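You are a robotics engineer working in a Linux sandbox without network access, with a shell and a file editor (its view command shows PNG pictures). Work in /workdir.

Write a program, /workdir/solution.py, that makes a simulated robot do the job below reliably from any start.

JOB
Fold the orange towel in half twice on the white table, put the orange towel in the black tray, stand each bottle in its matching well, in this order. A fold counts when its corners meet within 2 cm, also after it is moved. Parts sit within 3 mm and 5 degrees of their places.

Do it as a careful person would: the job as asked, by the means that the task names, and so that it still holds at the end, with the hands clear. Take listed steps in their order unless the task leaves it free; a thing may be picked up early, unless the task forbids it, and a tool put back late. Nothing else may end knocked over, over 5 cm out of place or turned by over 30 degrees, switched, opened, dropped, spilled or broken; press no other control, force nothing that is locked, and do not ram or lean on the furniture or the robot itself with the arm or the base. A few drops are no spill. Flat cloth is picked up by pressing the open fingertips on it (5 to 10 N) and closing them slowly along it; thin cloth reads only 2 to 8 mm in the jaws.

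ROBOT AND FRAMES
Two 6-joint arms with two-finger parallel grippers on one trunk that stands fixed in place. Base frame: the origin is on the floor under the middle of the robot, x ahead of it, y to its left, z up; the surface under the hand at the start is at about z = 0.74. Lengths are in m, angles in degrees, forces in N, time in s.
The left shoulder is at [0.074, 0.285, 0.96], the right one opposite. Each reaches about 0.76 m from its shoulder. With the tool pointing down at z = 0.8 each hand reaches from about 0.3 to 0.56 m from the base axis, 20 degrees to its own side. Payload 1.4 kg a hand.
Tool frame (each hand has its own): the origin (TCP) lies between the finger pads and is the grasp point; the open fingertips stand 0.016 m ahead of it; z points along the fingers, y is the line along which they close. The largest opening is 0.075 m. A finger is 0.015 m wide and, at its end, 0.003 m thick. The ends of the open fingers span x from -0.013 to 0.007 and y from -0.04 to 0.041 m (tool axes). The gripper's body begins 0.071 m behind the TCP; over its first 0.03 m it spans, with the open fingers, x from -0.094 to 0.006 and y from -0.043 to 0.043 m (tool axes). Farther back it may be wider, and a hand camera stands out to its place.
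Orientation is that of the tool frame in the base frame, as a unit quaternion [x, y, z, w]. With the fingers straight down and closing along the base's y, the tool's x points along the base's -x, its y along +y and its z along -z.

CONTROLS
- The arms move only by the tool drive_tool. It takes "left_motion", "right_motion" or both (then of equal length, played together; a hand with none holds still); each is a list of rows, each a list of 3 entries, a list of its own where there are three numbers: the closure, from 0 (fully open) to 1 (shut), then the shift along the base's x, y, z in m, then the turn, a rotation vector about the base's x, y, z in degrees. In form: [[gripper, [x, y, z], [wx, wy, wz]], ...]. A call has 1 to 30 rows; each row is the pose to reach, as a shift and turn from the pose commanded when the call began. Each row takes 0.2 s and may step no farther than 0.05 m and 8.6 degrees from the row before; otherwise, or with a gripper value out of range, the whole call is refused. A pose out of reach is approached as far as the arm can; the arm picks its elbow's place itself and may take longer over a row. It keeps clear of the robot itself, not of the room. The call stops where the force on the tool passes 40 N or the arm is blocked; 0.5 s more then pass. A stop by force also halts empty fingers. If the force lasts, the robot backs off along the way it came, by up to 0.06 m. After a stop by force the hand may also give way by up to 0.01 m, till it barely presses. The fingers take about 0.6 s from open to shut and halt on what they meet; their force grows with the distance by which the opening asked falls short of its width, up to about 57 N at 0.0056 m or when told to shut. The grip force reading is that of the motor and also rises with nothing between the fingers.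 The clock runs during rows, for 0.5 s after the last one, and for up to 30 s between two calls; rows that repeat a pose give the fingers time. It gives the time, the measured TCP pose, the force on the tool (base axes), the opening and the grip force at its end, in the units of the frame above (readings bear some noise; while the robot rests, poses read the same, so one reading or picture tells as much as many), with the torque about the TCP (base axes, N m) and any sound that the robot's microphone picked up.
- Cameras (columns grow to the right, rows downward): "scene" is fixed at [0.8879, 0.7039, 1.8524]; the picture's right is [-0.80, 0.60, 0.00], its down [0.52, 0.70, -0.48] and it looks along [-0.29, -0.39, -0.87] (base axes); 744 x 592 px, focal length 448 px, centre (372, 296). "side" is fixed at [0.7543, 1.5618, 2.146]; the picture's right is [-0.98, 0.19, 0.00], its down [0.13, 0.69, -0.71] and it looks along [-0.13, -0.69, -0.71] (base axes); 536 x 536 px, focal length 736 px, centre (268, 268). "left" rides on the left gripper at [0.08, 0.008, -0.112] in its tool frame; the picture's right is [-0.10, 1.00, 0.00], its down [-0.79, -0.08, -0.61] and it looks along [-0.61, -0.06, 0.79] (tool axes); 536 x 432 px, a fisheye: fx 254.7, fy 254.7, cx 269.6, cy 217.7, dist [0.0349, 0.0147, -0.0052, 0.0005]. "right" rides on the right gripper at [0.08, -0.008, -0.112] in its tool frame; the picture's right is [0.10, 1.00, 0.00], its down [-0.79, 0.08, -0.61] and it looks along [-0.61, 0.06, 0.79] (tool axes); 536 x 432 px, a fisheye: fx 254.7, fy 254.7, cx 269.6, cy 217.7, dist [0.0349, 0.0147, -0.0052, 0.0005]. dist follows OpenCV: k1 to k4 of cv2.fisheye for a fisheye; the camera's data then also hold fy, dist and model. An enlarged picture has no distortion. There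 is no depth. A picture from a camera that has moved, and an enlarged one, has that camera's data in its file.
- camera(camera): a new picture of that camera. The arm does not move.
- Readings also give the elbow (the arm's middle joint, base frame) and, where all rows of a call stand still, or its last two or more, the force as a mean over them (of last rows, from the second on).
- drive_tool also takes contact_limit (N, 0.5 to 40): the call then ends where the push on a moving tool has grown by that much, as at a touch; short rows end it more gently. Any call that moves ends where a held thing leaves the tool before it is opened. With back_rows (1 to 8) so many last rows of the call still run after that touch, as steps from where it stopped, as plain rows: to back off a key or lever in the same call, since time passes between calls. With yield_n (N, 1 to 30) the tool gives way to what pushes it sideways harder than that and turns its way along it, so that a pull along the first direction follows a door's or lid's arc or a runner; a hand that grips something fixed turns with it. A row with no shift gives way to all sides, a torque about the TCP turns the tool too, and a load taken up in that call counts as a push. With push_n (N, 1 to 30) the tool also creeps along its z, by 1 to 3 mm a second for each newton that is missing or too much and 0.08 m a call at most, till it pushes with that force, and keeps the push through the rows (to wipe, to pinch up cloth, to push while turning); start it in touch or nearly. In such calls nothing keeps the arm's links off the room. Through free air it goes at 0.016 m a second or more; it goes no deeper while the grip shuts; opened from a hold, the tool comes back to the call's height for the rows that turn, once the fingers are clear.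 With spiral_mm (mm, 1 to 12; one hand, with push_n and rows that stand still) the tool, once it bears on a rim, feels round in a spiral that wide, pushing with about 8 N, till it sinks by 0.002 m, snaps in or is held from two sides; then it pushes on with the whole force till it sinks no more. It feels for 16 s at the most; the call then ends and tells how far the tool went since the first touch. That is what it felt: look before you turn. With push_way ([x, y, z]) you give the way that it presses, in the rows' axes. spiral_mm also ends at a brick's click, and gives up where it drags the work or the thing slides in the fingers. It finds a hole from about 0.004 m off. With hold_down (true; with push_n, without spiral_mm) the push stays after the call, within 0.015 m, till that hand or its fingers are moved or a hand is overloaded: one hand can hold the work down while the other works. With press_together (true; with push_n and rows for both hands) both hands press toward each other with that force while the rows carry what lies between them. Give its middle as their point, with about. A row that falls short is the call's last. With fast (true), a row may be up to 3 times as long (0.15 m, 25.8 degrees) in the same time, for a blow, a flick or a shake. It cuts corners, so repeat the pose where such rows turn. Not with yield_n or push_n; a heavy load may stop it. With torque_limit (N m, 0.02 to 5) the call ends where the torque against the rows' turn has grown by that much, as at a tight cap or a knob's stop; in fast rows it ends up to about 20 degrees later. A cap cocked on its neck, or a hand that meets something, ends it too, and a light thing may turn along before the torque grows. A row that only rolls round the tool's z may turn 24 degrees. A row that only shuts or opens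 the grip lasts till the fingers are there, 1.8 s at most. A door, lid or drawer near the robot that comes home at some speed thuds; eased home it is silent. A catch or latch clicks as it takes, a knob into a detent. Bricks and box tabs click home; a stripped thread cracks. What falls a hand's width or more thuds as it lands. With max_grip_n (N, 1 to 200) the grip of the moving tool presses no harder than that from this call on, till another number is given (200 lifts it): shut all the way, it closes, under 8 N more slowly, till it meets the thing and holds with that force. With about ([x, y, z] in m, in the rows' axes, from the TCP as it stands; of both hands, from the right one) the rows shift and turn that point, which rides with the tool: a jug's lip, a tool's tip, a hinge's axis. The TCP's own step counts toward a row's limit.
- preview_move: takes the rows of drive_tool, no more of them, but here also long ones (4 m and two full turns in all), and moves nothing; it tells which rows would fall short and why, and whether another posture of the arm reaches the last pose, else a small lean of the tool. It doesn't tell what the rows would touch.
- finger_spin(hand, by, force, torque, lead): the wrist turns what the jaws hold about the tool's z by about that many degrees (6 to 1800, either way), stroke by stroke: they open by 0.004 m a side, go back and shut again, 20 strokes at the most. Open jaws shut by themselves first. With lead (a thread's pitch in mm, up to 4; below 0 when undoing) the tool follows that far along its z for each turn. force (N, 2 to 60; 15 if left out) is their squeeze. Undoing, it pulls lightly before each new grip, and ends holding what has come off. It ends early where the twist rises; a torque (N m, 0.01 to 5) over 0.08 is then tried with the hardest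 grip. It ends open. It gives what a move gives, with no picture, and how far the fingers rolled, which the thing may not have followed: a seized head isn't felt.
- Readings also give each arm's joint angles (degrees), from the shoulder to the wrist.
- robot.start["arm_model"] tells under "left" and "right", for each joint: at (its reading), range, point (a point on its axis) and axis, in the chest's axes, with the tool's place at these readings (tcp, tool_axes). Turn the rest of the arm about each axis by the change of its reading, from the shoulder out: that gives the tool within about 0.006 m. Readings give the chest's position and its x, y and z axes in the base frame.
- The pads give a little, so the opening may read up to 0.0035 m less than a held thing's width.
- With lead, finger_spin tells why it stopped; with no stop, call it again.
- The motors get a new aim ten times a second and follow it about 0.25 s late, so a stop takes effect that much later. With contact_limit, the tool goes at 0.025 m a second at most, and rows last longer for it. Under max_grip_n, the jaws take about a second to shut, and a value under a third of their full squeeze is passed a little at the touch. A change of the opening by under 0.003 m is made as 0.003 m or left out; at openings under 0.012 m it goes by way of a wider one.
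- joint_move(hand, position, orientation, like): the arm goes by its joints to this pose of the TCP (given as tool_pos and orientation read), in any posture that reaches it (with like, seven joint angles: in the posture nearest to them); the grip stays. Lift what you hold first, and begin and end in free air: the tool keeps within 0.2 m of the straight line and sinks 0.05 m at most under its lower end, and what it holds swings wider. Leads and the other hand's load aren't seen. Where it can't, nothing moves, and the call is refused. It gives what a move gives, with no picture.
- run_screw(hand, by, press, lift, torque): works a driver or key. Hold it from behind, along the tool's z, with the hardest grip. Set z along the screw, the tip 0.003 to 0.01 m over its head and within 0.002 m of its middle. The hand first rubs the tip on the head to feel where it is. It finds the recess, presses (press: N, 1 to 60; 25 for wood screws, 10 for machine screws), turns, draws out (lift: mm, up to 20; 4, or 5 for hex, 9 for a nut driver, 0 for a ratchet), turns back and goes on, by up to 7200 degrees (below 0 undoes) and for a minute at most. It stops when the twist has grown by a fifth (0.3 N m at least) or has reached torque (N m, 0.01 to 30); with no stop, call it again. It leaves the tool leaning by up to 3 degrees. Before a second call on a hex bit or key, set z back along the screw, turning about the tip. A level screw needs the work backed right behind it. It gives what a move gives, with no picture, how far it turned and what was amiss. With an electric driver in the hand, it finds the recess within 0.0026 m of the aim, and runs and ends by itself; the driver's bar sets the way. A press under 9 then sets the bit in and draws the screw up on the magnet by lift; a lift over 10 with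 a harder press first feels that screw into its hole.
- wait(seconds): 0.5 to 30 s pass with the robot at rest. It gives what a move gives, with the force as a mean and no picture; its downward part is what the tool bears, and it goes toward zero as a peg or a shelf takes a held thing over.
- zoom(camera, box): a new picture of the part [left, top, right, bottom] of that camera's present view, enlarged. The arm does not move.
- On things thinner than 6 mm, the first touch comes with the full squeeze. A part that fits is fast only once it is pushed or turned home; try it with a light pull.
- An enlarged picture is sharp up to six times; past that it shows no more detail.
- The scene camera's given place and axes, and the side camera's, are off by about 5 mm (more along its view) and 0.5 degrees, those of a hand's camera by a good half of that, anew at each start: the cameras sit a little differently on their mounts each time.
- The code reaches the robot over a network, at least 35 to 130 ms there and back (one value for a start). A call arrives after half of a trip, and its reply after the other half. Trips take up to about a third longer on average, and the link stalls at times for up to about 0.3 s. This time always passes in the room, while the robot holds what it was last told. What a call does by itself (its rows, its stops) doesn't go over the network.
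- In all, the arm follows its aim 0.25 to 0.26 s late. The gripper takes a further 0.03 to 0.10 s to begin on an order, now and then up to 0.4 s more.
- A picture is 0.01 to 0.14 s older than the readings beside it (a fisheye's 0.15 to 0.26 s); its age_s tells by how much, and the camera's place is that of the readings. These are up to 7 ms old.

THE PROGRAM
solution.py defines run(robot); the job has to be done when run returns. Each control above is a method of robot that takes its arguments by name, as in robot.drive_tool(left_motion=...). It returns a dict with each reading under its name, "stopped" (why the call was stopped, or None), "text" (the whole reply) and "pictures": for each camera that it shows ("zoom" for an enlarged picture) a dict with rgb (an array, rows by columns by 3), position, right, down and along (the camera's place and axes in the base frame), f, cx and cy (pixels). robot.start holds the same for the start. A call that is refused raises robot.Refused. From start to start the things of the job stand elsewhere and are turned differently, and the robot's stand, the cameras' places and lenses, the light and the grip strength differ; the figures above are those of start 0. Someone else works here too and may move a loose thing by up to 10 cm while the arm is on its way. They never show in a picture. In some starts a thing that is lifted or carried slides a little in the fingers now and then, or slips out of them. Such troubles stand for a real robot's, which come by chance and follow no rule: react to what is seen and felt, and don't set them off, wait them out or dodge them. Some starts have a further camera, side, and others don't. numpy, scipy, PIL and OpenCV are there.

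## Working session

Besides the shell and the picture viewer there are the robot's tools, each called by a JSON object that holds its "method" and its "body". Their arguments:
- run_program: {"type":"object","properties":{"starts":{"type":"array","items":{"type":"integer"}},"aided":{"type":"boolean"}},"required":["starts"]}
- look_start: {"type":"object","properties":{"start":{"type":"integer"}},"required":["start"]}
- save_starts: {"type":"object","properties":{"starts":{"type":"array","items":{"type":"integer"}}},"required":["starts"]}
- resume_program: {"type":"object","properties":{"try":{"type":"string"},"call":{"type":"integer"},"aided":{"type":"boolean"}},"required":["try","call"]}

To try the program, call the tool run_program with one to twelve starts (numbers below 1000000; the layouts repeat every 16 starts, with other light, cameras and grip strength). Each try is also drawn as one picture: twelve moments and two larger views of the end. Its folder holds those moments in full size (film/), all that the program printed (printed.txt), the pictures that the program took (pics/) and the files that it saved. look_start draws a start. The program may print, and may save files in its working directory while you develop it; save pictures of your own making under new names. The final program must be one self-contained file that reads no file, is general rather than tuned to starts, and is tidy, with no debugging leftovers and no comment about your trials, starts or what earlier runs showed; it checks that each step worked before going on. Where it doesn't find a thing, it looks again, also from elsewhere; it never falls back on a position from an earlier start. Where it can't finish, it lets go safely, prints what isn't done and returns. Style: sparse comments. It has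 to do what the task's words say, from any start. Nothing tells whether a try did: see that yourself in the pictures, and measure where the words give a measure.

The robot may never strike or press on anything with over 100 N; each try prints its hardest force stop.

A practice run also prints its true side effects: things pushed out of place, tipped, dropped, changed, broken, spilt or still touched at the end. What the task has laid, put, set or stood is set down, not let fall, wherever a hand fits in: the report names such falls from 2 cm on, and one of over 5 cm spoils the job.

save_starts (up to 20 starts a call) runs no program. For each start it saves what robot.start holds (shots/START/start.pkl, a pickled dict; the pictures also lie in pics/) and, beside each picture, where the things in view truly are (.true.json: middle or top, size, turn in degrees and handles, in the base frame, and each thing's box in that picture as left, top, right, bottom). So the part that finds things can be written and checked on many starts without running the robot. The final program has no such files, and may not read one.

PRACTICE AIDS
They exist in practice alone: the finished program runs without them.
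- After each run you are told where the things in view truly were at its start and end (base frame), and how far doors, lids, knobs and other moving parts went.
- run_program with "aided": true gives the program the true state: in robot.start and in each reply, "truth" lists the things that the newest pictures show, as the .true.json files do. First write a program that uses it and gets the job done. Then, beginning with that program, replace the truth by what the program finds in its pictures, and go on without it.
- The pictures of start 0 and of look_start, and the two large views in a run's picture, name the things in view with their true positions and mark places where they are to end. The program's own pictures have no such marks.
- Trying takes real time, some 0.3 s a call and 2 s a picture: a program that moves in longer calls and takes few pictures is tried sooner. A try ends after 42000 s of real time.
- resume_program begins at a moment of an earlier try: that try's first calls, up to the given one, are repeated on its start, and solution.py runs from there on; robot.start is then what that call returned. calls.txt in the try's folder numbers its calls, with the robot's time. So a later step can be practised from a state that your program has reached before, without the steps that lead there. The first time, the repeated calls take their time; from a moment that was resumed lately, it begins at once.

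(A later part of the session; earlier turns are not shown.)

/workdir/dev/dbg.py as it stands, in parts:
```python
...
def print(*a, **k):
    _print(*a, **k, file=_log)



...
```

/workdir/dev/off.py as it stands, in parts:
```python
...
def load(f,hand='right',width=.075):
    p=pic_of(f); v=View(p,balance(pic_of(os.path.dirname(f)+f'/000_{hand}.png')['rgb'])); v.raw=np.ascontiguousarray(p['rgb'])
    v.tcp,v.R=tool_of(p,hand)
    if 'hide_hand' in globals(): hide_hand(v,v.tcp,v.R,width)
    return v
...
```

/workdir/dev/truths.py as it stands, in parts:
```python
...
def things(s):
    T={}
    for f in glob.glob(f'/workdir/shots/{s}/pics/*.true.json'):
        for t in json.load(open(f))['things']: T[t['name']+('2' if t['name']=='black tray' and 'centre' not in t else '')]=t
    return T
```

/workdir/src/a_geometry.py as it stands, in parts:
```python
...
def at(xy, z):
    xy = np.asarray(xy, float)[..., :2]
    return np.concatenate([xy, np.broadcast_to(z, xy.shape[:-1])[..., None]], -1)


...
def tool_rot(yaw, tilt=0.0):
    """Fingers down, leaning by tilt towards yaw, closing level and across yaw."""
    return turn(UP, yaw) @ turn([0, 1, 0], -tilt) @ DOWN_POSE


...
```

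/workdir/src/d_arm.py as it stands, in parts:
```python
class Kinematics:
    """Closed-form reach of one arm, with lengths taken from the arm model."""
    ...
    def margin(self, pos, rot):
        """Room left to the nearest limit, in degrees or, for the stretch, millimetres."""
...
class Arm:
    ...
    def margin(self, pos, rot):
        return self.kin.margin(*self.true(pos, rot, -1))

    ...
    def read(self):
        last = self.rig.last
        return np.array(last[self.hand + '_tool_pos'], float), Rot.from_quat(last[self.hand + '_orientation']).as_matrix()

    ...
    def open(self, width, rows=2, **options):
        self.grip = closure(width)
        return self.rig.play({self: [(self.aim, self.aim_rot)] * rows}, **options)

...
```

```bash
cd /workdir && cat src/e_cloth.py src/h_run.py
```

```text
Corner = namedtuple('Corner', 'tip out clean opening')


class Shape:
    """The outline of the towel as it lies, running anticlockwise, and its corners."""
    STEP = 0.002

    def __init__(self, rim, hidden, area):
        self.rim, self.hidden, self.area = rim, hidden, area
        self.middle = (rim.min(0) + rim.max(0)) / 2
        self.corners = self._corners()

    @classmethod
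    def find(cls, view, middle, half=0.42, z=TABLE + 0.005):
        cell = half / 220
        grid = at(lattice(middle[:2] - half, middle[:2] + half, cell), z)
        seen = (view.sample(view.clear, grid) > 0.5).astype(np.uint8)
        seen[[0, -1]], seen[:, [0, -1]] = 0, 0
        cloth = cv2.GaussianBlur(view.sample(view.tint('orange'), grid), (0, 0), 1.0) * seen > 0.5
        rims = cv2.findContours(cloth.astype(np.uint8), cv2.RETR_EXTERNAL, cv2.CHAIN_APPROX_NONE)[0]
        rim = max(rims, key=cv2.contourArea, default=None)
        if rim is None or cv2.contourArea(rim) < 400:
            return None
        cols, rows = rim[::-1, 0].T
        points, hidden = grid[rows, cols, :2], cv2.erode(seen, np.ones((5, 5), np.uint8))[rows, cols] == 0
        points = (np.roll(points, 1, 0) + points + np.roll(points, -1, 0)) / 3
        run = np.concatenate([[0], np.cumsum(np.linalg.norm(np.diff(points, axis=0), axis=1))])
        even = np.stack([np.interp(np.arange(0, run[-1], cls.STEP), run, c) for c in (*points.T, hidden)], -1)
        return cls(even[:, :2], even[:, 2] > 0, cv2.contourArea(rim) * cell ** 2)

    def _corners(self):
        n = len(self.rim)
        back, ahead = (unit(np.roll(self.rim, k, 0) - self.rim) for k in (10, -10))
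        bend = np.degrees(np.arctan2(back[:, 1] * ahead[:, 0] - back[:, 0] * ahead[:, 1], (back * ahead).sum(1))) % 360
        corners = []
        for i in np.flatnonzero((bend < 150) & (bend <= np.min([np.roll(bend, k) for k in range(-10, 11)], 0))):
            if self.hidden[np.arange(i - 6, i + 7) % n].any():
                continue
            arms, rough = [], 0.0
            for side in (-1, 1):
                index = (i + side * np.arange(3, 26)) % n
                points = self.rim[index[~self.hidden[index]]]
                arms.append(unit(points[len(points) // 2:].mean(0) - points[:len(points) // 2].mean(0)))
                rough = max(rough, np.abs((points - points.mean(0)) @ [-arms[-1][1], arms[-1][0]]).max())
            opening = (heading(arms[0]) - heading(arms[1])) % 360
            clean = ramp(abs(opening - 88), 32, 10) * ramp(rough, 0.005, 0.0018)
            corners.append(Corner(self.rim[i], -way(heading(arms[1]) + opening / 2), float(clean), opening))
        return [corner for corner in corners if corner.opening < 160]

    def extreme(self, out):
        """The part of the outline that lies farthest in one direction, as a corner."""
        reach = np.where(self.hidden, -9, self.rim @ out)
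        return Corner(self.rim[reach > reach.max() - 0.003].mean(0), out, 0.0, 180.0)

    def corner(self, toward):
        """What serves best as the corner that points about this way."""
        out = way(toward)
        return max(self.corners + [self.extreme(out)],
                   key=lambda c: c.clean + 0.4 * ramp(c.opening, 150, 100) + 0.8 * c.out @ out + 10 * c.tip @ out)

    def whole(self, corner, toward):
        """Whether a full side of the towel runs from this corner to another, about this way."""
        return any(c.clean > 0.3 and abs(dist(c.tip, corner.tip) - SIDE) < 0.02 and unit(c.tip - corner.tip) @ way(toward) > 0.94
                   for c in self.corners)

    def oblong(self):
        """The corners of the least rectangle round it, near right, near left, far left, far right, and how full that is."""
        middle, size, spin = cv2.minAreaRect(self.rim.astype(np.float32))
        box = cv2.boxPoints((middle, size, spin)).astype(float)
        return np.array([box[(box @ way(out)).argmax()] for out in (225, 135, 45, 315)]), self.area / (size[0] * size[1])

    def strays(self, a, b):
        """How far the outline departs from the straight line, on its way from one point to another."""
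        i, j = (np.linalg.norm(self.rim - p, axis=1).argmin() for p in (a, b))
        index = np.arange(i, i + (j - i) % len(self.rim) + 1) % len(self.rim)
        return np.abs((self.rim[index] - a) @ way(heading(b - a) + 90))[~self.hidden[index]].max(initial=0)


def tip_near(view, guess, out, z, radius=0.035):
    """The outermost bit of towel around a point, or None where the towel does not end there."""
    grid = lattice(guess - radius, guess + radius, 0.001)
    away = np.linalg.norm(grid - guess, axis=-1)
    cloth = (view.sample(view.tint('orange'), at(grid, z)) > 0.5) & (away < radius)
    count, labels, stats, _ = cv2.connectedComponentsWithStats(cv2.morphologyEx(cloth.astype(np.uint8), cv2.MORPH_OPEN, np.ones((3, 3), np.uint8)))
    if count < 2 or stats[1:, cv2.CC_STAT_AREA].max() < 30:
        return None
    points = grid[labels == 1 + stats[1:, cv2.CC_STAT_AREA].argmax()]
    reach = points @ out
    tip = points[reach > reach.max() - 0.0012].mean(0)
    return tip if dist(tip, guess) < radius - 0.004 and view.sample(view.clear, at([tip + 0.004 * out], z))[0] > 0.5 else None


def grip_rot(arm, point, yaw, slack=(0,), bank=np.eye(3)):
    """A turn of the hand that reaches the table here and closes about across yaw, or None."""
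    best = (-1e9, None)
    for off, tilt in itertools.product(slack, range(-20, 43, 4)):
        rot = bank @ tool_rot(yaw + off, tilt)
        margin = min(arm.margin(at(point, z) - rot @ TIPS, rot) for z in (TABLE - 0.012, TABLE + 0.05))
        score = min(margin, 25) - 0.1 * abs(tilt) - 0.1 * abs(wrap(off, 180)) - 0.01 * abs(wrap(yaw + off - arm.radial(point)))
        best = max(best, (score, rot, margin), key=lambda b: b[0])
    return best[1] if best[2] > 14 else None


def scoop_rot(arm, point, inward, yaw, bank=25):
    """As grip_rot, banked so that the outer finger stands on the table and the inner one over the towel."""
    return grip_rot(arm, point, yaw, (0, -10, 10), leaning(heading(inward), bank))


def pinch(arm, corner, offset, rot, width, within=0.004, depth=0.004):
    """Presses the open fingertips down at an offset from a corner of the towel and shuts them along the table.

    The corner is measured anew close by, unless it is too ragged for that (within is None).
    """
    if rot is None:
        raise Setback('the towel is out of reach')
    drop = abs(rot[2, 1]) * width / 2
    pose = lambda xy, z: (at(xy, z + drop) - rot @ TIPS, rot)
    arm.travel(*arm.eased(at(corner.tip + offset, TABLE + 0.1), rot), width)
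    arm.follow([pose(corner.tip + offset, TABLE + 0.05)], 0.03)
    view = arm.look()
    tip = tip_near(view, corner.tip, corner.out, TABLE + depth, 0.045) if within else corner.tip
    if tip is None or view.sample(view.tint('orange'), at(tip - corner.out * np.array([[0.02], [0.04], [0.06]]), TABLE)).max() < 0.5:
        raise Setback('the towel is not where it was')
    LOG('hover', arm.hand, 1000 * (tip - corner.tip))
    give = float(np.clip(0.06 * dist(tip, arm.kin.base) ** 2, 0.005, 0.012))
    aim, deep = tip + offset + (arm.aim - arm.pos)[:2], TABLE - give - 0.002
    for attempt in range(4):
        arm.follow([pose(aim, deep + 0.04)], 0.02)
        arm.follow([pose(aim, deep)], 0.008)
        view = arm.look() if within else None
        if abs(arm.lowest - TABLE) > 0.025:
            raise Setback('the hand did not get down to the table')
        arm.floor = arm.lowest
        seen = tip_near(view, tip, corner.out, arm.floor + depth, 0.03) if within else None
        tip = tip if seen is None else seen
        miss = tip + offset - arm.tips[:2]
        LOG('touch', arm.hand, 'floor', arm.floor, 'miss', 1000 * miss, seen is None, rig_force(arm))
        if attempt == 3 or np.linalg.norm(miss) < (within or 1) and arm.floor - deep > give / 2:
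            break
        aim, deep = aim + miss, min(arm.floor - give, TABLE - give / 2)
        arm.shift(UP * (arm.floor + 0.025 - deep))
    if arm.force[2] > 13:
        deep = max(deep, arm.floor - 1.3 * give)
    for _ in range(3):
        if arm.force[2] > 8:
            break
        deep, before = deep - 0.004, arm.floor
        arm.follow([pose(aim, deep)])
        arm.floor = arm.lowest
        if before - arm.floor < 0.0015:
            break
    arm.grip = 1.0
    sinking = [pose(aim, deep - share * drop) for share in (0.1, 0.35, 0.6, 0.85, 1, 1, 1)]
    if not arm.rig.play({arm: sinking}, max_grip_n=40):
        arm.open(0.0, max_grip_n=40)
    arm.follow([pose(aim, arm.floor + 0.025 - drop)], 0.02)
    LOG('held', arm.hand, arm.width)
    if arm.width < 0.001:
        raise Setback('the fingers did not catch the towel')
    return tip


def let_go(arm, width=0.04, back=np.zeros(2)):
    arm.open(width, max_grip_n=200)
    arm.shift(at(back, 0.015))
    arm.travel(*arm.eased(at(arm.tips, TABLE + 0.12), arm.aim_rot))


def find_tray(arm, known=None, gain=0.0):
    """Looks for the tray where it was last seen, else all over the table, and trues the arm by it."""
    middle = known.middle[:2] if known else np.array([0.4, -0.1])
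    for shift in ([0, 0], [0, 0.06], [0.08, 0], [-0.08, 0], [0, -0.1], [0.1, 0.1], [-0.08, 0.1]):
        view = arm.overlook(at(middle + shift + box_rim(TRAY_HALF + (0 if known else 0.03), 3), TABLE + RIM / 2))
        tray = Tray.find(view, known and known.colours)
        if tray:
            arm.correct(gain * tray.lean)
            LOG('tray', arm.hand, tray.middle, heading(tray.rot[:, 0]), np.degrees(tray.lean), np.degrees(arm.bias))
            return tray
    raise Setback('the tray is not to be seen')


def true_arms(rig):
    """Levels both arms by the tray and makes them agree on where it stands."""
    rig.left.park()
    tray = find_tray(rig.right, find_tray(rig.right, None, 1.0), 0.6)
    rig.right.park()
    gap = at(find_tray(rig.left, find_tray(rig.left, tray, 1.0), 0.6).middle - tray.middle, 0) / 2
    rig.left.correct(offset=-gap)
    rig.right.correct(offset=gap)
    tray.middle = tray.middle + gap
    LOG('keep', rig, tray)
    return tray


def run(robot):
    rig = Rig(robot)
    job = TowelJob(rig, true_arms(rig))
    job.fold_across()
    LOG('stage', 'fold2')
    job.fold_along()
    LOG('stage', 'stow')
    job.stow()
```

```bash
cd /workdir && cat src/f_towel.py
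```

```text
ASKEW = (0, -8, 8, -16, 16)
INSET = 0.013
REACH = 0.05


def carry(rig, paths, step):
    rig.together(paths, step)
    if any(arm.width < 0.001 for arm in paths):
        raise Setback('the towel left the fingers')
    if rig.last['stopped']:
        raise Setback('the arms were stopped')


class HeldEdge:
    """An edge of the towel, pinched by the tips of its two corners."""

    def __init__(self, rig, right, left):
        self.rig, self.sign = rig, {rig.right: 1, rig.left: -1}
        across, middle = heading(left.tip - right.tip), (left.tip + right.tip) / 2
        self.half, self.turns, self.shift = min(dist(left.tip, right.tip), SIDE) / 2 - 0.002, {}, {}
        rig.left.travel(*rig.left.eased(at(left.tip, TABLE + 0.15), tool_rot(across - 135)))
        for (arm, sign), corner in zip(self.sign.items(), (right, left)):
            inward = across - 90 + 45 * sign
            rot = grip_rot(arm, corner.tip, inward, ASKEW)
            self.shift[arm] = pinch(arm, corner, INSET * way(inward), rot, 0.055, 0.003) - corner.tip
            self.turns[arm] = turn(UP, -across) @ rot
        self.move([self.poses(middle + [0.04, 0], 0.9, across)])

    def pose(self, arm, tip, z, across):
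        point = at(tip + INSET * way(across - 90 + 45 * self.sign[arm]), z)
        return arm.eased(point, turn(UP, across) @ self.turns[arm])

    def poses(self, middle, z, across=90):
        return {arm: self.pose(arm, middle - sign * self.half * way(across) + self.shift[arm], z, across) for arm, sign in self.sign.items()}

    def move(self, legs, step=0.03):
        carry(self.rig, {arm: [leg[arm] for leg in legs] for arm in self.sign}, step)

    def trail(self, low):
        """Lifts the towel clear and draws its free end over the table, which leaves that end flat and straight."""
        x, y = low + [0, SIDE / 2]
        self.move([self.poses([x + 0.03, y], 1.02), self.poses([max(x - 0.09, 0.23), y], 1.115)])
        self.rig.wait()
        LOG('snap', self.rig, at([x, y], 0.95), 0.28)
        self.move([self.poses([x + ahead, y], z) for ahead, z in ((-0.045, 1.04), (0.01, 1.0), (0.11, 1.0), (0.16, 0.92))])

    def lower_corners(self, low):
        """The free corners as each hand sees its own, and the heading of their edge; None if they lie badly."""
        middle, lower = low + [0, SIDE / 2], {}
        self.move([self.poses(middle + [0.12, 0], 0.89), self.poses(middle + [0.05, 0], 0.86)])
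        for arm, sign in self.sign.items():
            guess, out = middle - sign * SIDE / 2 * way(90) + self.shift[arm], way(180 + 45 * sign)
            shape = Shape.find(arm.look(), guess, 0.15, arm.floor + 0.004)
            good = [c.tip for c in (shape.corners if shape else []) if c.clean > 0.4 and c.out @ out > 0.9 and dist(c.tip, guess) < 0.07]
            LOG('lower', arm.hand, guess, shape and [(c.tip, c.clean) for c in shape.corners])
            if not good:
                return None
            lower[arm] = max(good, key=lambda tip: tip @ out)
        edge = sum(sign * (self.shift[arm] - lower[arm]) for arm, sign in self.sign.items())
        LOG('edge', np.linalg.norm(edge), heading(edge))
        return (lower, heading(edge)) if abs(np.linalg.norm(edge) - SIDE) < 0.025 and abs(heading(edge) - 90) < 9 else None

    def land(self, lower, across):
        """Sets the held corners down on the free ones."""
        sag = {arm: np.zeros(3) for arm in lower}

        def over(short, height):
            return {arm: self.pose(arm, tip + short * way(across - 90) + sag[arm][:2], arm.floor + height + sag[arm][2], across)
                    for arm, tip in lower.items()}

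        self.move([over(0.045, 0.09), over(0.02, 0.04)], 0.02)
        for arm, sign in self.sign.items():
            seen = tip_near(arm.look(), lower[arm], way(across + 90 + 45 * sign), arm.floor + 0.004)
            LOG('lower', arm.hand, None if seen is None else 1000 * (seen - lower[arm]))
            lower[arm], sag[arm] = lower[arm] if seen is None else seen, arm.aim - arm.pos
        self.move([over(0.003, 0.025)], 0.01)
        self.release(over(0.0, 0.011))

    def release(self, poses):
        self.move([poses], 0.02)
        LOG('landed', self.rig)
        LOG('snap', self.rig, at((self.rig.left.tips + self.rig.right.tips) / 2 + [0.08, 0, 0], 0.77), 0.22)
        for arm in poses:
            arm.grip = closure(0.05)
        self.rig.play({arm: [pose] * 2 for arm, pose in poses.items()}, max_grip_n=200)
        self.rig.together({arm: [(pos + 0.04 * UP, rot), arm.eased(pos + 0.13 * UP, rot)] for arm, (pos, rot) in poses.items()}, 0.02)
        LOG('snap', self.rig, at((self.rig.left.tips + self.rig.right.tips) / 2 + [0.08, 0, 0], 0.77), 0.22)
        self.rig.right.park()


class TowelJob:
    """Spreads the towel beside the tray, folds it twice and lays it in the tray."""

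    def __init__(self, rig, tray):
        self.rig, self.tray = rig, tray
        self.brink = tray.middle[0] - TRAY_HALF[0] - 0.01
        self.low = np.array([max(self.brink + 0.04, 0.31), tray.middle[1] + TRAY_HALF[1] + 0.055])
        self.middle = self.low + SIDE / 2

    def survey(self, half=0.2):
        """Looks at the towel from above; again if it was seen only in part or at a slant, or not at all."""
        shape, points = None, self.middle + box_rim(np.array([half, half]), 3)
        for shift in ([0, 0], [0.15, 0], [0, 0.2], [0, -0.25], [0.2, 0.2]):
            view, first = self.rig.left.overlook(at(points, TABLE)), shape is None
            shape = Shape.find(view, points.mean(0)) or shape
            if shape is None:
                points = self.low + SIDE / 2 + shift + box_rim(np.array([0.2, 0.2]), 3)
            elif first and (shape.hidden.mean() > 0.15 or shape.hidden[shape.rim[:, 0] < shape.middle[0]].any()
                            or shape.area < 0.065 and dist(view.pos[:2], shape.middle) > 0.16):
                points = (shape.rim + unit(shape.rim - shape.middle) * (0.06 * shape.hidden[:, None] + 0.01))[::15]
            else:
                break
        if shape is None:
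            raise Setback('the towel is not to be seen')
        self.middle = shape.middle
        LOG('shape', shape)
        return shape

    def near_edge(self, shape):
        """Two neighbouring corners, right and left, that the hands can take."""
        for right, left in itertools.permutations([c for c in shape.corners if c.clean > 0.3], 2):
            across = heading(left.tip - right.tip)
            if (abs(dist(left.tip, right.tip) - SIDE) < 0.03 and abs(wrap(across - 90)) < 25 and shape.strays(left.tip, right.tip) < 0.025
                    and abs(wrap(heading(right.out) - across - 135)) < 22 and abs(wrap(heading(left.out) - across - 45)) < 22
                    and min(right.tip[0], left.tip[0]) > max(self.brink + 0.005, 0.25) and right.tip[1] > self.low[1] - 0.04
                    and grip_rot(self.rig.right, right.tip, across - 45, ASKEW) is not None
                    and grip_rot(self.rig.left, left.tip, across - 135, ASKEW) is not None):
                return right, left
        return None

    def tip_rot(self, corner):
        return grip_rot(self.rig.left, corner.tip, heading(corner.out), [a + b for a in (0, 180) for b in range(-45, 46, 15)])

    def next_pull(self, shape, last):
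        """The corner to drag next and where to; dragging unfurls whatever trails behind."""
        corners = {name: shape.corner(out) for name, out in (('NR', 225), ('NL', 135), ('FL', 45), ('FR', 315))}
        corners['L'] = shape.extreme(way(90))
        square = {'NR': [0, 0], 'NL': [0, SIDE], 'FL': [SIDE, SIDE], 'FR': [SIDE, 0]}
        wide = {'NR': [0, 0], 'NL': [0.02, 0.51], 'FL': [0.36, 0.5], 'FR': [SIDE + 0.03, -0.02], 'L': [0.28, 0.52]}
        if last is None and shape.area < 0.5 * SIDE ** 2:
            wishes = [('L', wide, 0.1)]
        elif corners['NR'].clean < 0.3:
            wishes = [('FL', wide, 0.09), ('NR', wide, 0.05)]
        elif corners['NL'].clean < 0.3:
            wishes = [('NR', wide, 0.14), ('FR', wide, 0.11), ('NL', wide, 0.06)]
        else:
            wishes = [(name, square, least) for least in (0.1, 0.05, 0.025) for name in square]
        base = self.rig.left.kin.base
        for name, goals, least in wishes + [(name, wide, 0.04) for name in ('FL', 'FR', 'NR', 'NL', 'L')]:
            corner, goal = corners[name], self.low + goals[name]
            goal = base + unit(goal - base) * min(dist(goal, base), 0.68)
            if (name != last and dist(goal, corner.tip) > least and unit(goal - corner.tip) @ corner.out > -0.2
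                    and corner.tip[0] > max(self.brink, 0.22) and self.tip_rot(corner) is not None):
                LOG('pull', (0.0, name, corner, goal))
                return name, corner, goal
        return 'C', Corner(shape.middle, way(0), 0.0, 180.0), self.low + SIDE / 2

    def drag(self, corner, goal, misses):
        arm, rot = self.rig.left, self.tip_rot(corner)
        inset, within = (0.015, 0.007) if corner.clean > 0.6 and not misses else (0.03 + 0.01 * min(misses, 3), None)
        tip = pinch(arm, corner, -corner.out * inset, rot, 0.06 if within else 0.07, within)
        yaw = heading(-rot[:, 0])
        spin = np.clip(wrap(heading(goal - self.low - SIDE / 2) - heading(corner.out)), -45, 45)
        spin = wrap(np.clip(wrap(yaw + spin - arm.radial(goal)), -90, 90) + arm.radial(goal) - yaw)
        start, end = arm.tips[:2], goal - way(heading(corner.out) + spin) * inset
        path = [arm.eased(at(start + (end - start) * t, arm.floor + 0.03), turn(UP, spin * t) @ rot) for t in (0.25, 0.5, 0.75, 1)]
        arm.follow(path + [arm.eased(at(end, arm.floor + 0.012), path[-1][1])], 0.03)
        let_go(arm)

    def spread(self):
        last, misses = None, 0
        for _ in range(16):
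            shape = self.survey(0.21 if last else 0.15)
            edge = self.near_edge(shape)
            if edge:
                return shape, edge
            name, corner, goal = self.next_pull(shape, last)
            try:
                self.drag(corner, goal, misses)
                last, misses = name, 0
            except Setback as setback:
                LOG('setback', setback)
                let_go(self.rig.left)
                last, misses = name if misses else last, misses + 1
        raise Setback('the towel would not lie flat')

    def fold_across(self):
        """Hangs the towel from its near edge, lays half of it down and brings the held edge onto the other."""
        shape, (right, left) = self.spread()
        LOG('stage', 'fold1')
        ahead = heading(left.tip - right.tip) - 90
        if not (shape.whole(right, ahead) and shape.whole(left, ahead)):
            LOG('relay')
            edge = HeldEdge(self.rig, right, left)
            edge.trail(self.low)
            edge.release(edge.poses(self.low + [0.19, SIDE / 2], TABLE + 0.03))
            self.middle = self.low + [0.1, SIDE / 2]
            corners = self.near_edge(self.survey())
            if corners is None:
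                raise Setback('the towel did not lie down straight')
            right, left = corners
        edge = HeldEdge(self.rig, right, left)
        for _ in range(3):
            edge.trail(self.low)
            lower = edge.lower_corners(self.low)
            if lower:
                edge.land(*lower)
                self.middle = self.low + [SIDE / 4, SIDE / 2]
                return
        raise Setback('the towel did not lie down straight')

    def measure(self, length, half):
        """The towel's corners if it lies as a rectangle of this length across and half a side deep."""
        shape = self.survey(half)
        box, full = shape.oblong()
        size = dist(box[0], box[1]), dist(box[0], box[3])
        LOG('oblong', size, full, heading(box[1] - box[0]))
        LOG('snap', self.rig, at(shape.middle, 0.75), length * 0.65)
        if abs(size[0] - length) > 0.04 or abs(size[1] - SIDE / 2) > 0.035 or full < 0.8:
            raise Setback('the fold came out crooked')
        across = unit(box[1] - box[0])
        inward = way(heading(across) - 90)
        return shape.extreme(unit(-inward - across)), shape.extreme(unit(across - inward)), across, inward

    def fold_along(self):
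        """Takes the left end of the strip and turns it over onto the right end."""
        arm = self.rig.left
        right, left, across, inward = self.measure(SIDE, 0.16)
        yaw, offset = heading(inward), REACH * inward - 0.012 * across
        pinch(arm, left, offset, scoop_rot(arm, left.tip + offset, -across, yaw), 0.06, depth=0.007)
        start, end = arm.tips[:2], right.tip + REACH * inward
        LOG('snap', self.rig, at(start, 0.77), 0.12)

        def pose(share, height, lean):
            return arm.eased(at(start + (end - start) * share, arm.floor + height), leaning(yaw + 90, lean) @ tool_rot(yaw))

        arc = [(0.12, 0.08, -15), (0.32, 0.12, 0), (0.53, 0.12, 15), (0.73, 0.1, 30), (0.9, 0.065, 45)]
        carry(self.rig, {arm: [pose(*leg) for leg in arc]}, 0.03)
        seen = tip_near(arm.look(), right.tip, right.out, arm.floor + 0.007)
        LOG('lower', None if seen is None else 1000 * (seen - right.tip))
        end = (right.tip if seen is None else seen) + REACH * inward + (arm.aim - arm.pos)[:2]
        carry(self.rig, {arm: [pose(1.0, 0.03, 45)]}, 0.02)
        LOG('landed', self.rig, 'left')
        LOG('snap', self.rig, at(end + across * 0.07, 0.77), 0.14)
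        arm.open(0.03, max_grip_n=200)
        arm.follow([pose(1.1, 0.06, 45), pose(1.0, 0.16, 15)], 0.02)
        self.middle = end + across * SIDE / 4

    def stow(self):
        """Lifts the folded towel by its open end and lays it in the tray, moving towards that end."""
        arm = self.rig.right
        corner, _, across, inward = self.measure(SIDE / 2, 0.11)
        self.rig.left.park()
        offset = 0.08 * inward + 0.02 * across
        rot = scoop_rot(arm, corner.tip + offset, across, heading(inward), 22)
        pinch(arm, corner, offset, rot, 0.072, depth=0.012)
        start, bay, into = arm.tips[:2], self.tray.place(-0.01, BAY + 0.005)[:2], self.tray.rot[:2, 1]

        def pose(origin, toward, ahead, height, bank):
            turned = leaning(heading(toward), bank - 22) @ turn(UP, heading(toward) - heading(across)) @ rot
            return arm.eased(at(origin + ahead * toward, arm.floor + height), turned)

        carry(self.rig, {arm: [pose(start, across, *leg) for leg in ((0.03, 0.12, 22), (0.08, 0.2, 15), (0.07, 0.25, 15))]}, 0.03)
        LOG('snap', self.rig, at(start, 0.88), 0.2)
        carry(self.rig, {arm: [pose(bay, into, 0.085, 0.25, 10)]}, 0.03)
        legs = [(0.085, 0.2, 10), (0.05, 0.16, 15), (-0.01, 0.11, 18), (-0.055, 0.05, 18), (-0.065, 0.021, 18)]
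        carry(self.rig, {arm: [pose(bay, into, *leg) for leg in legs]}, 0.02)
        LOG('snap', self.rig, at(bay, 0.77), 0.18)
        arm.open(0.035, max_grip_n=200)
        arm.follow([pose(bay, into, -0.078, 0.04, 15), pose(bay, into, -0.07, 0.14, 10)], 0.02)
        arm.overlook(at(bay + box_rim(np.array([0.11, 0.11]), 2), TABLE))
        LOG('snap', self.rig, at(bay, 0.76), 0.16)
```

```bash
cd /workdir && cat dev/dbg2.py dev/lg.sh dev/p.py; ls runs | tail -12; nproc; free -g
```

```text
import os, pickle, traceback
np.set_printoptions(precision=4, suppress=True, linewidth=200)
_log = open('log.txt', 'a', buffering=1)
_state = {'t': 0, 'calls': 0, 'pic': 0, 'marks': []}


def rig_force(arm):
    return arm.rig.last[arm.hand + '_contact_force']


def stack(C):
    M = (1000 * C).round().astype(int)
    if max(dist(p, q) for p in C for q in C) < 0.1:
        M = M[np.argsort(M[:, 2])]
        return ('ALL', round(1000 * max(dist(p[:2], q[:2]) for p in C for q in C)), M[0].tolist(), (M[1:] - M[0]).tolist())
    M = M[np.argsort(M[:, 1])]
    out = []
    for pair in (M[:2], M[2:]):
        pair = pair[np.argsort(pair[:, 2])]
        out += [pair[0].tolist(), (pair[1] - pair[0]).tolist()]
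    return out


def _fmt(a):
    if isinstance(a, (float, np.floating)):
        return f'{a:.4f}'
    if isinstance(a, np.ndarray) and a.size and np.abs(a).max() > 1.5:
        return str(a.round(1))
    if isinstance(a, (list, tuple)):
        return '(' + ' '.join(_fmt(b) for b in a) + ')'
    return str(a)


def LOG(tag, *a):
    if tag == 'call':
        arm, astray = a
        known = ('time', 'left_', 'right_', 'chest', 'left joints', 'right joints', 'stops so far')
        ex = ' | '.join(l for l in arm.rig.last['text'].split('\n') if not l.startswith(known))
        if not (ex or astray):
            return
        a = (arm.hand, 'astray' if astray else '', 1000 * (arm.pos - arm.aim), round(angle(arm.rot, arm.aim_rot), 1), ex[:160])
    if tag in ('shape', 'pull'):
        _state['marks'].append((_state['pic'], tag, (a[0].rim, a[0].hidden, [tuple(c) for c in a[0].corners]) if tag == 'shape' else (a[0][1], tuple(a[0][2]), a[0][3])))
        pickle.dump(_state['marks'], open('marks.pkl', 'wb'))
        a = (a[0].area / SIDE ** 2, a[0].hidden.mean(), _state.get('towel')) if tag == 'shape' else (a[0][0], a[0][1], a[0][2].tip, a[0][2].clean, a[0][3])
    if tag == 'keep':
        rig, tray = a
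        pickle.dump(({x.hand: (x.bias, x.offset, x.mount) for x in (rig.left, rig.right)}, vars(tray)), open(f'/workdir/dev/starts/{start_no()}_cal.pkl', 'wb'))
        return
    if tag == 'snap':
        if not _state.get('aided'):
            return
        rig, P, half = a
        if 'scene' not in _state:
            _state['scene'] = View(rig.robot.start['pictures']['scene'], 255.0)
        v = _state['scene']
        c, h = v.project(P), half * v.f / ((P - v.pos) @ v.rot[:, 2])
        H, W = v.rgb.shape[:2]
        rig.robot.zoom(camera='scene', box=[int(max(0, c[0] - h * W / H)), int(max(0, c[1] - h)), int(min(W, c[0] + h * W / H)), int(min(H, c[1] + h))])
        C = _state.get('corners')
        a = () if C is None else stack(C)
    if tag == 'stub':
        arm, out = a
        seen = tip_near(arm.look(), arm.tips[:2], out, arm.tips[2] + 0.003, 0.04)
        C = _state['corners']
        a = (arm.hand, None if seen is None else 1000 * (seen - arm.tips[:2]), 1000 * (C[np.linalg.norm(C - arm.tips, axis=1).argmin()] - arm.tips))
    if tag == 'landed':
        for arm in (a[0].left, a[0].right)[:3 - len(a)]:
            arm.look([120, 0, 420, 242])
        a = [round(arm.lowest - arm.floor, 4) for arm in (a[0].left, a[0].right)]
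    if tag == 'truth':
        a = (*a, _state.get('towel'))
    print(f"[{_state['calls']} p{_state['pic']}]", tag, *map(_fmt, a), file=_log)


class Proxy:
    def __init__(self, robot):
        self._r, self.Refused = robot, robot.Refused
        self.start = robot.start
        _state['aided'] = 'truth' in self.start
        if self.start['time'] > 0.1:
            self.start.update(robot.wait(seconds=0.5))
            _state['aided'] = True
            self.start.update(pickle.load(open(f'/workdir/dev/starts/{start_no()}.pkl', 'rb')))
        else:
            os.makedirs('/workdir/dev/starts', exist_ok=True)
            pickle.dump({k: self.start[k] for k in ('arm_model', 'pictures')}, open(f'/workdir/dev/starts/{start_no()}.pkl', 'wb'))

    def __getattr__(self, name):
        def call(**k):
            r = getattr(self._r, name)(**k)
            _state['calls'] += 1
            _state['t'] = r.get('time', _state['t'])
            if name in ('camera', 'zoom'):
                _state['pic'] += 1
                _state['all'] = r.get('truth', [])
                for t in r.get('truth', []):
                    if t['name'] == 'orange towel' and 'own_corners' in t:
                        _state['corners'] = np.array(t['own_corners'])
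                        _state['towel'] = (1000 * _state['corners'][:, :2]).round().astype(int).tolist(), t['lies_open']
            return r
        return call


def start_no():
    return int(os.getcwd().split('start')[-1].split('_')[0])


def resumed(robot):
    rig = Rig(robot)
    arms, tray = pickle.load(open(f'/workdir/dev/starts/{start_no()}_cal.pkl', 'rb'))
    for arm in (rig.left, rig.right):
        arm.bias, arm.offset, arm.mount = arms[arm.hand]
        arm.aim, arm.aim_rot = arm.pos, arm.rot
    t = Tray(tray['middle'], 0)
    vars(t).update(tray)
    return rig, t


_run = run


def run(robot):
    try:
        globals().get('stage', _run)(Proxy(robot))
        LOG('end', _state['t'])
    except Exception:
        LOG('crash', traceback.format_exc())
#!/bin/bash
# lg.sh RUN FROM PATTERN [starts]
cd /workdir/runs; r=$1; f=$2; p=$3; shift 3
for d in $(if [ $# = 0 ]; then ls -d ${r}_start* | sort -V; else for s in $@; do echo ${r}_start$s; done; fi); do echo "== $d"; sed -n "/$f/,\$p" $d/log.txt | grep -E "$p|Setback|Error|Refused" | grep -v '^  ' | sed 's/0\.\([0-9][0-9][0-9][0-9]\)/.\1/g' | cut -c1-${W:-150}; done
# p.py cols width RUN:START n n a-b ... : montage of pictures by ordinal
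exec(open('/workdir/dev/off.py').read())
ims=[]
for a in sys.argv[3:]:
    if ':' in a: P,name=pics(a),a; continue
    r=[int(v) for v in a.split('-')]
    for n in range(r[0],min(r[-1]+1,len(P))):
        im=np.ascontiguousarray(cv2.imread(P[n])[...,::-1]); w=int(sys.argv[2])
        im=cv2.resize(im,(w,im.shape[0]*w//im.shape[1]),interpolation=cv2.INTER_AREA)
        cv2.putText(im,f'{name} p{n}',(3,14),0,.5,(0,255,255),1); ims.append(im)
save(ims,int(sys.argv[1]))
036_start3
036_start7
037_start1
037_start8
038_start0
038_start1
038_start12
038_start2
038_start3
038_start4
038_start7
038_start8
2
               total        used        free      shared  buff/cache   available
Mem:               3           0           3           0           0           3
Swap:              0           0           0
```

View /workdir/start0/pics/000_scene.png

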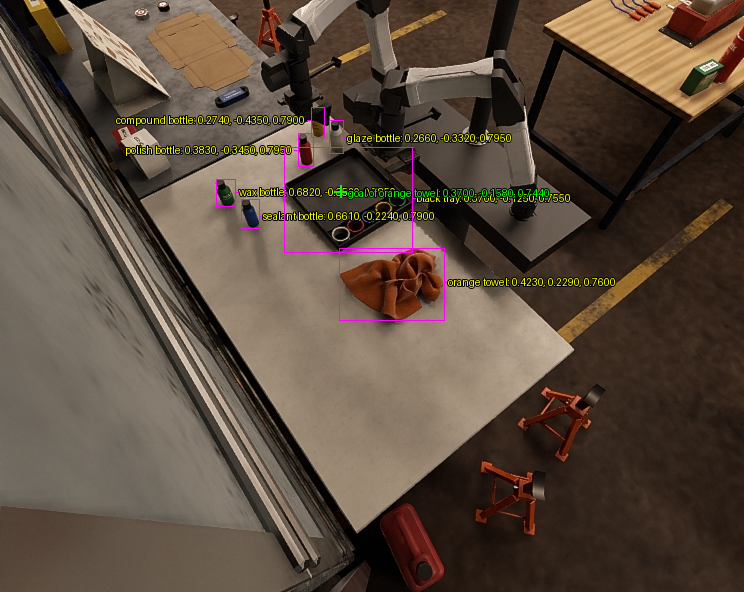

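```bash
cd /workdir && grep -l -i "bottle" dev/*.py | xargs wc -l; cat dev/off.py dev/truths.py; ls runs | sed 's/_start.*//' | uniq -c | tr '\n' ' '
```

```text
  32 dev/e16.py
  21 dev/t_cam.py
  53 total
import sys,json,glob,os,pickle,time
exec(''.join(open(f).read() for f in sorted(glob.glob('/workdir/src/[a-h]*.py'))))
np.set_printoptions(precision=4,suppress=True,linewidth=200)
def pic_of(f):
    j=json.load(open(f[:-4]+'.json')); j['rgb']=cv2.imread(f)[...,::-1]; return j
def tool_of(pic,hand):
    s=1 if hand=='right' else -1
    r,a=unit([0.10*s,1.0,0]),unit([-0.61,0.06*s,0.79]); a=unit(a-r*(a@r)); M=np.array([r,np.cross(a,r),a]).T
    R=np.array([pic['right'],pic['down'],pic['along']]).T@M.T
    return np.array(pic['position'])-R@[.08,-.008*s,-.112],R
def load(f,hand='right',width=.075):
    p=pic_of(f); v=View(p,balance(pic_of(os.path.dirname(f)+f'/000_{hand}.png')['rgb'])); v.raw=np.ascontiguousarray(p['rgb'])
    v.tcp,v.R=tool_of(p,hand)
    if 'hide_hand' in globals(): hide_hand(v,v.tcp,v.R,width)
    return v
def draw(v,lines,im=None,col=(0,255,255),k=1):
    im=cv2.resize(v.raw,None,fx=k,fy=k,interpolation=cv2.INTER_CUBIC) if im is None else im
    for p,s in lines: cv2.polylines(im,[(((v.project(p)+.5)*k-.5)*8).astype(np.int32)],False,col,1,cv2.LINE_AA,3)
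    return im
def save(ims,cols,w=None,out='/tmp/m.png'):
    w=w or ims[0].shape[1]; ims=[cv2.resize(i,(w,int(i.shape[0]*w/i.shape[1])),interpolation=cv2.INTER_AREA) for i in ims]
    h=max(i.shape[0] for i in ims); ims=[np.pad(i,((0,h-i.shape[0]),(0,0),(0,0))) for i in ims]
    ims+=[ims[0]*0]*(-len(ims)%cols)
    cv2.imwrite(out,np.vstack([np.hstack(ims[k:k+cols]) for k in range(0,len(ims),cols)])[...,::-1])
def pics(d):
    d=d if '/' in d else glob.glob(f'/workdir/runs/{d.replace(":","_start")}')[0]
    return [None]+sorted([f for f in glob.glob(d+'/pics/*.png') if '/000_' not in f],key=lambda f:int(os.path.basename(f).split('_')[0]))
LOG=lambda *a: None
import json,glob,numpy as np
def things(s):
    T={}
    for f in glob.glob(f'/workdir/shots/{s}/pics/*.true.json'):
        for t in json.load(open(f))['things']: T[t['name']+('2' if t['name']=='black tray' and 'centre' not in t else '')]=t
    return T
      1 002       1 003       1 004       6 005       8 007       5 008       1 009       1 010       1 011       1 012       1 013       1 014       1 015       1 016       1 017       1 018       1 019       1 020       1 021       1 022       1 023       1 024       1 025       1 026       3 027       6 028       3 029       6 030       4 031       8 032       1 033       1 034       8 035       3 036       2 037       8 038 
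```

```bash
cd /workdir && cat dev/e16.py; python3 -c "
exec(open('dev/truths.py').read())
for s in range(16):
    T=things(s)
    print(s, [(k.split()[0],[round(v,3) for v in (t.get('centre') or t.get('middle') or [0,0])[:2]]) for k,t in T.items() if 'bottle' in k or k=='black tray'])
T=things(0)
for k,t in T.items(): print(k, str(t)[:420])
"
```

```text
WELLS = {'wax': 0, 'compound': 1, 'sealant': 2, 'polish': 3, 'glaze': 4}
def run(robot):
    rig = Rig(robot); L, R = rig.left, rig.right
    T = {t['name']: t for t in robot.start['truth'] if 'centre' in t}
    tray = np.array(T['black tray']['centre'][:2])
    L.go([0.22, 0.42, 1.0], tool_rot(20, 10))
    for p, yaw, tilt in (((tray[0] + 0.0, tray[1] - 0.2, 1.08), 0, 15), ((tray[0] + 0.1, tray[1] - 0.1, 1.08), 10, 35), ((tray[0] - 0.02, tray[1] + 0.08, 0.92), 30, 20)):
        R.go(p, lean(R, p, yaw, tilt)); look(R)
    done = 0
    for name in sorted(WELLS, key=lambda n: dist(T[n + ' bottle']['centre'][:2], R.kin.base))[1:4]:
        b = T[name + ' bottle']; p = np.array(b['centre'][:2]); h = b['size'][2]
        w = tray + [(WELLS[name] - 2) * 0.053, 0.125]
        z = 0.74 + h - 0.035
        y0, y1 = heading(p - R.kin.base), heading(w - R.kin.base)
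        tilt = next(t for t in range(0, 80, 3) if min(R.kin.margin(at(q, z + dz), tool_rot(y, t)) for q, y in ((p, y0), (w, y1)) for dz in (0, 0.12)) > 15)
        R0, R1 = tool_rot(y0, tilt), tool_rot(y1, tilt)
        print(name, 'tilt', tilt)
        R.go(at(R.aim, 0.97))
        R.follow([(at(p, z + 0.13), R0, 0), (at(p, z + 0.05), None, None)]); look(R)
        R.go(at(p, z), step=0.02); look(R); show(R, 'at')
        if not done: robot.zoom(camera='right', box=[180, 60, 360, 280])
        R.play([(R.aim, R.aim_rot, 1.0)] * 2, max_grip_n=30); show(R, 'shut')
        R.go(at(p, z + 0.12), step=0.03); show(R, 'up'); look(R)
        R.follow([(at(w, z + 0.12), R1, None), (at(w, z + 0.045), None, None)], step=0.03); look(R); show(R, 'over')
        r = robot.zoom(camera='right', box=[170, 60, 370, 220]); print('   truth', [(t['centre'], t['tilt']) for t in r['truth'] if t['name'] == name + ' bottle'], 'well', w)
        if not done: snap(rig, at(w, 0.8), 0.08)
        R.go(at(w, z + 0.025), step=0.01, pressing=True); show(R, 'down')
        R.play([(R.aim, R.aim_rot, 1.0)] * 3, pressing=True, push_n=8, spiral_mm=9, push_way=[0, 0, -1]); show(R, 'spiral'); extra(rig)
        R.aim, R.aim_rot = R.pos, R.rot
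        R.go(grip=closure(0.06)); R.go(R.aim + UP * 0.08, step=0.02); look(R)
        r = robot.camera(camera='scene'); print('   truth', [(t['centre'], t['tilt']) for t in r['truth'] if t['name'] == name + ' bottle'])
        done += 1
0 [('glaze', [0.266, -0.332]), ('polish', [0.383, -0.345]), ('sealant', [0.661, -0.224]), ('compound', [0.274, -0.435]), ('wax', [0.682, -0.352]), ('black', [0.37, -0.125])]
1 [('glaze', [0.331, -0.355]), ('polish', [0.449, -0.423]), ('sealant', [0.375, -0.418]), ('compound', [0.449, -0.331]), ('wax', [0.698, -0.322]), ('black', [0.42, -0.125])]
2 [('glaze', [0.23, -0.24]), ('polish', [0.319, -0.304]), ('sealant', [0.592, -0.2]), ('compound', [0.459, -0.337]), ('wax', [0.611, -0.043]), ('black', [0.32, -0.025])]
3 [('glaze', [0.506, -0.456]), ('polish', [0.4, -0.483]), ('sealant', [0.682, -0.286]), ('compound', [0.368, -0.352]), ('wax', [0.59, -0.333]), ('black', [0.42, -0.125])]
4 [('glaze', [0.37, -0.38]), ('polish', [0.534, -0.501]), ('sealant', [0.709, -0.353]), ('compound', [0.383, -0.514]), ('wax', [0.491, -0.424]), ('black', [0.47, -0.175])]
5 [('glaze', [0.297, -0.411]), ('polish', [0.202, -0.494]), ('sealant', [0.614, -0.326]), ('compound', [0.535, -0.355]), ('wax', [0.464, -0.414]), ('black', [0.32, -0.175])]
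6 [('glaze', [0.252, -0.382]), ('polish', [0.349, -0.343]), ('sealant', [0.665, -0.273]), ('compound', [0.419, -0.407]), ('wax', [0.562, -0.37]), ('black', [0.42, -0.125])]
7 [('glaze', [0.327, -0.305]), ('polish', [0.395, -0.37]), ('sealant', [0.257, -0.414]), ('compound', [0.481, -0.403]), ('wax', [0.638, -0.307]), ('black', [0.37, -0.075])]
8 [('glaze', [0.317, -0.303]), ('polish', [0.559, -0.305]), ('sealant', [0.497, -0.231]), ('compound', [0.666, -0.306]), ('wax', [0.35, -0.231]), ('black', [0.42, -0.025])]
9 [('glaze', [0.366, -0.401]), ('polish', [0.578, -0.475]), ('sealant', [0.5, -0.46]), ('compound', [0.461, -0.383]), ('wax', [0.689, -0.463]), ('black', [0.47, -0.175])]
10 [('glaze', [0.537, -0.105]), ('polish', [0.228, -0.286]), ('sealant', [0.314, -0.278]), ('compound', [0.374, -0.335]), ('wax', [0.691, -0.154]), ('black', [0.32, -0.025])]
11 [('glaze', [0.496, -0.403]), ('polish', [0.49, -0.294]), ('sealant', [0.338, -0.301]), ('compound', [0.413, -0.314]), ('wax', [0.42, -0.432]), ('black', [0.47, -0.075])]
12 [('glaze', [0.397, -0.325]), ('polish', [0.549, -0.28]), ('sealant', [0.729, -0.203]), ('compound', [0.321, -0.295]), ('wax', [0.527, -0.355]), ('black', [0.47, -0.075])]
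13 [('glaze', [0.339, -0.383]), ('polish', [0.507, -0.378]), ('sealant', [0.317, -0.462]), ('compound', [0.4, -0.479]), ('wax', [0.639, -0.391]), ('black', [0.47, -0.175])]
14 [('glaze', [0.437, -0.388]), ('polish', [0.514, -0.387]), ('sealant', [0.534, -0.306]), ('compound', [0.339, -0.334]), ('wax', [0.788, -0.207]), ('black', [0.47, -0.075])]
15 [('glaze', [0.284, -0.402]), ('polish', [0.578, -0.117]), ('sealant', [0.736, -0.26]), ('compound', [0.405, -0.394]), ('wax', [0.394, -0.316]), ('black', [0.37, -0.075])]
orange towel {'name': 'orange towel', 'centre': [0.423, 0.229, 0.76], 'corners': [[0.557, 0.095, 0.746], [0.535, 0.298, 0.781], [0.341, 0.305, 0.747], [0.308, 0.188, 0.743]], 'top_z': 0.813, 'own_corners': [[0.398, 0.278, 0.743], [0.293, 0.218, 0.743], [0.557, 0.095, 0.746], [0.434, 0.325, 0.747]], 'lies_open': 0.35, 'box': [325, 105, 470, 257]}
white table {'name': 'white table', 'top': [0.55, 0.065, 0.74], 'size': [1.19, 0.71], 'yaw': -90.0}
black tray2 {'name': 'black tray', 'top': [0.37, -0.158, 0.744], 'size': [0.232, 0.268], 'yaw': -90.0}
glaze bottle {'name': 'glaze bottle', 'centre': [0.266, -0.332, 0.795], 'size': [0.042, 0.042, 0.11], 'yaw': 4.0, 'tilt': 0, 'foot_top_z': [0.74, 0.85], 'box': [12, 138, 74, 196]}
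polish bottle {'name': 'polish bottle', 'centre': [0.383, -0.345, 0.795], 'size': [0.04, 0.04, 0.11], 'yaw': -53.0, 'tilt': 0, 'foot_top_z': [0.74, 0.85], 'box': [50, 199, 97, 256]}
sealant bottle {'name': 'sealant bottle', 'centre': [0.661, -0.224, 0.79], 'size': [0.036, 0.036, 0.1], 'yaw': -32.0, 'tilt': 0, 'foot_top_z': [0.74, 0.84]}
compound bottle {'name': 'compound bottle', 'centre': [0.274, -0.435, 0.79], 'size': [0.04, 0.04, 0.1], 'yaw': 103.0, 'tilt': 0, 'foot_top_z': [0.74, 0.84], 'box': [-9, 159, 31, 206]}
wax bottle {'name': 'wax bottle', 'centre': [0.682, -0.352, 0.785], 'size': [0.042, 0.042, 0.09], 'yaw': -171.0, 'tilt': 0, 'foot_top_z': [0.74, 0.83], 'box': [133, 320, 144, 331]}
black tray {'name': 'black tray', 'centre': [0.37, -0.125, 0.755], 'size': [0.31, 0.28, 0.03], 'yaw': -90.0, 'tilt': 0, 'foot_top_z': [0.74, 0.77], 'box': [58, 75, 294, 265]}
```

```bash
cd /workdir && for d in runs/*; do if grep -q "spiral" $d/printed.txt 2>/dev/null; then echo $d $(ls $d/pics/*.png | wc -l); fi; done; python3 - <<'E'
exec(open('/workdir/dev/off.py').read())
st=pickle.load(open('/workdir/shots/0/start.pkl','rb'))
k=Kinematics(st['arm_model']['right'],np.array(st['chest position']))
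print(vars(k))
for r in (.2,.25,.3,.35,.4,.45,.5,.55,.6,.65,.7,.73,.76):
    ok=[t for t in range(-60,91,3) if min(k.margin(at(k.base+[r,0],z),tool_rot(0,t)) for z in (.795,.85))>15]
    print(r, ok[:1], ok[-1:])
E
```

```text
{'base': array([ 0.0598, -0.3   ]), 'height': np.float64(0.9601), 'offset': 0.02004894012161242, 'upper': 0.26394874502448384, 'fore': 0.25221716832919994, 'kink': 13.763163089518557, 'wrist': 0.07403348546371032, 'centre': array([-0.044 ,  0.    , -0.1662])}
0.2 [-33] [15]
0.25 [-24] [27]
0.3 [-18] [36]
0.35 [-12] [51]
0.4 [-6] [66]
0.45 [3] [69]
0.5 [12] [72]
0.55 [24] [78]
0.6 [33] [84]
0.65 [45] [90]
0.7 [60] [90]
0.73 [72] [90]
0.76 [] []
```

```bash
cd /workdir && W=110 dev/lg.sh 038 'stage fold2' 'snap|landed' 1 12 && ls runs/038_start1/film | head -3
```

```text
== 038_start1
[172 p42] snap (334 72 743) (12 9 6) (351 429 743) (0 -1 16)
[184 p45] snap (335 77 743) (12 9 6) (352 433 751) (-4 -2 13)
[190 p47] landed .0378 .2350
[191 p48] snap ALL 33 (334 70 743) ((7 7 6) (7 -14 15) (5 19 17))
[200 p51] snap ALL 30 (335 71 743) ((6 -12 3) (6 6 6) (4 18 17))
<run_path>.Setback: the hand did not get down to the table
== 038_start12
[252 p51] snap (398 126 743) (11 3 6) (379 482 743) (3 -8 6)
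[269 p55] snap (398 132 743) (11 3 8) (371 474 768) (7 6 1)
[275 p57] landed .0346 .2329
[276 p58] snap ALL 18 (397 126 743) ((11 2 4) (4 -12 35) (-1 5 36))
[285 p61] snap ALL 24 (397 126 743) ((11 3 5) (1 -15 18) (-2 9 34))
<run_path>.Setback: the towel is not where it was
00_0s.png
01_17s.png
02_39s.png
```

```bash
cd /workdir && python3 dev/p.py 3 500 038:1 45 48 51 038:12 55 58 61
```

```text
(no output)
```

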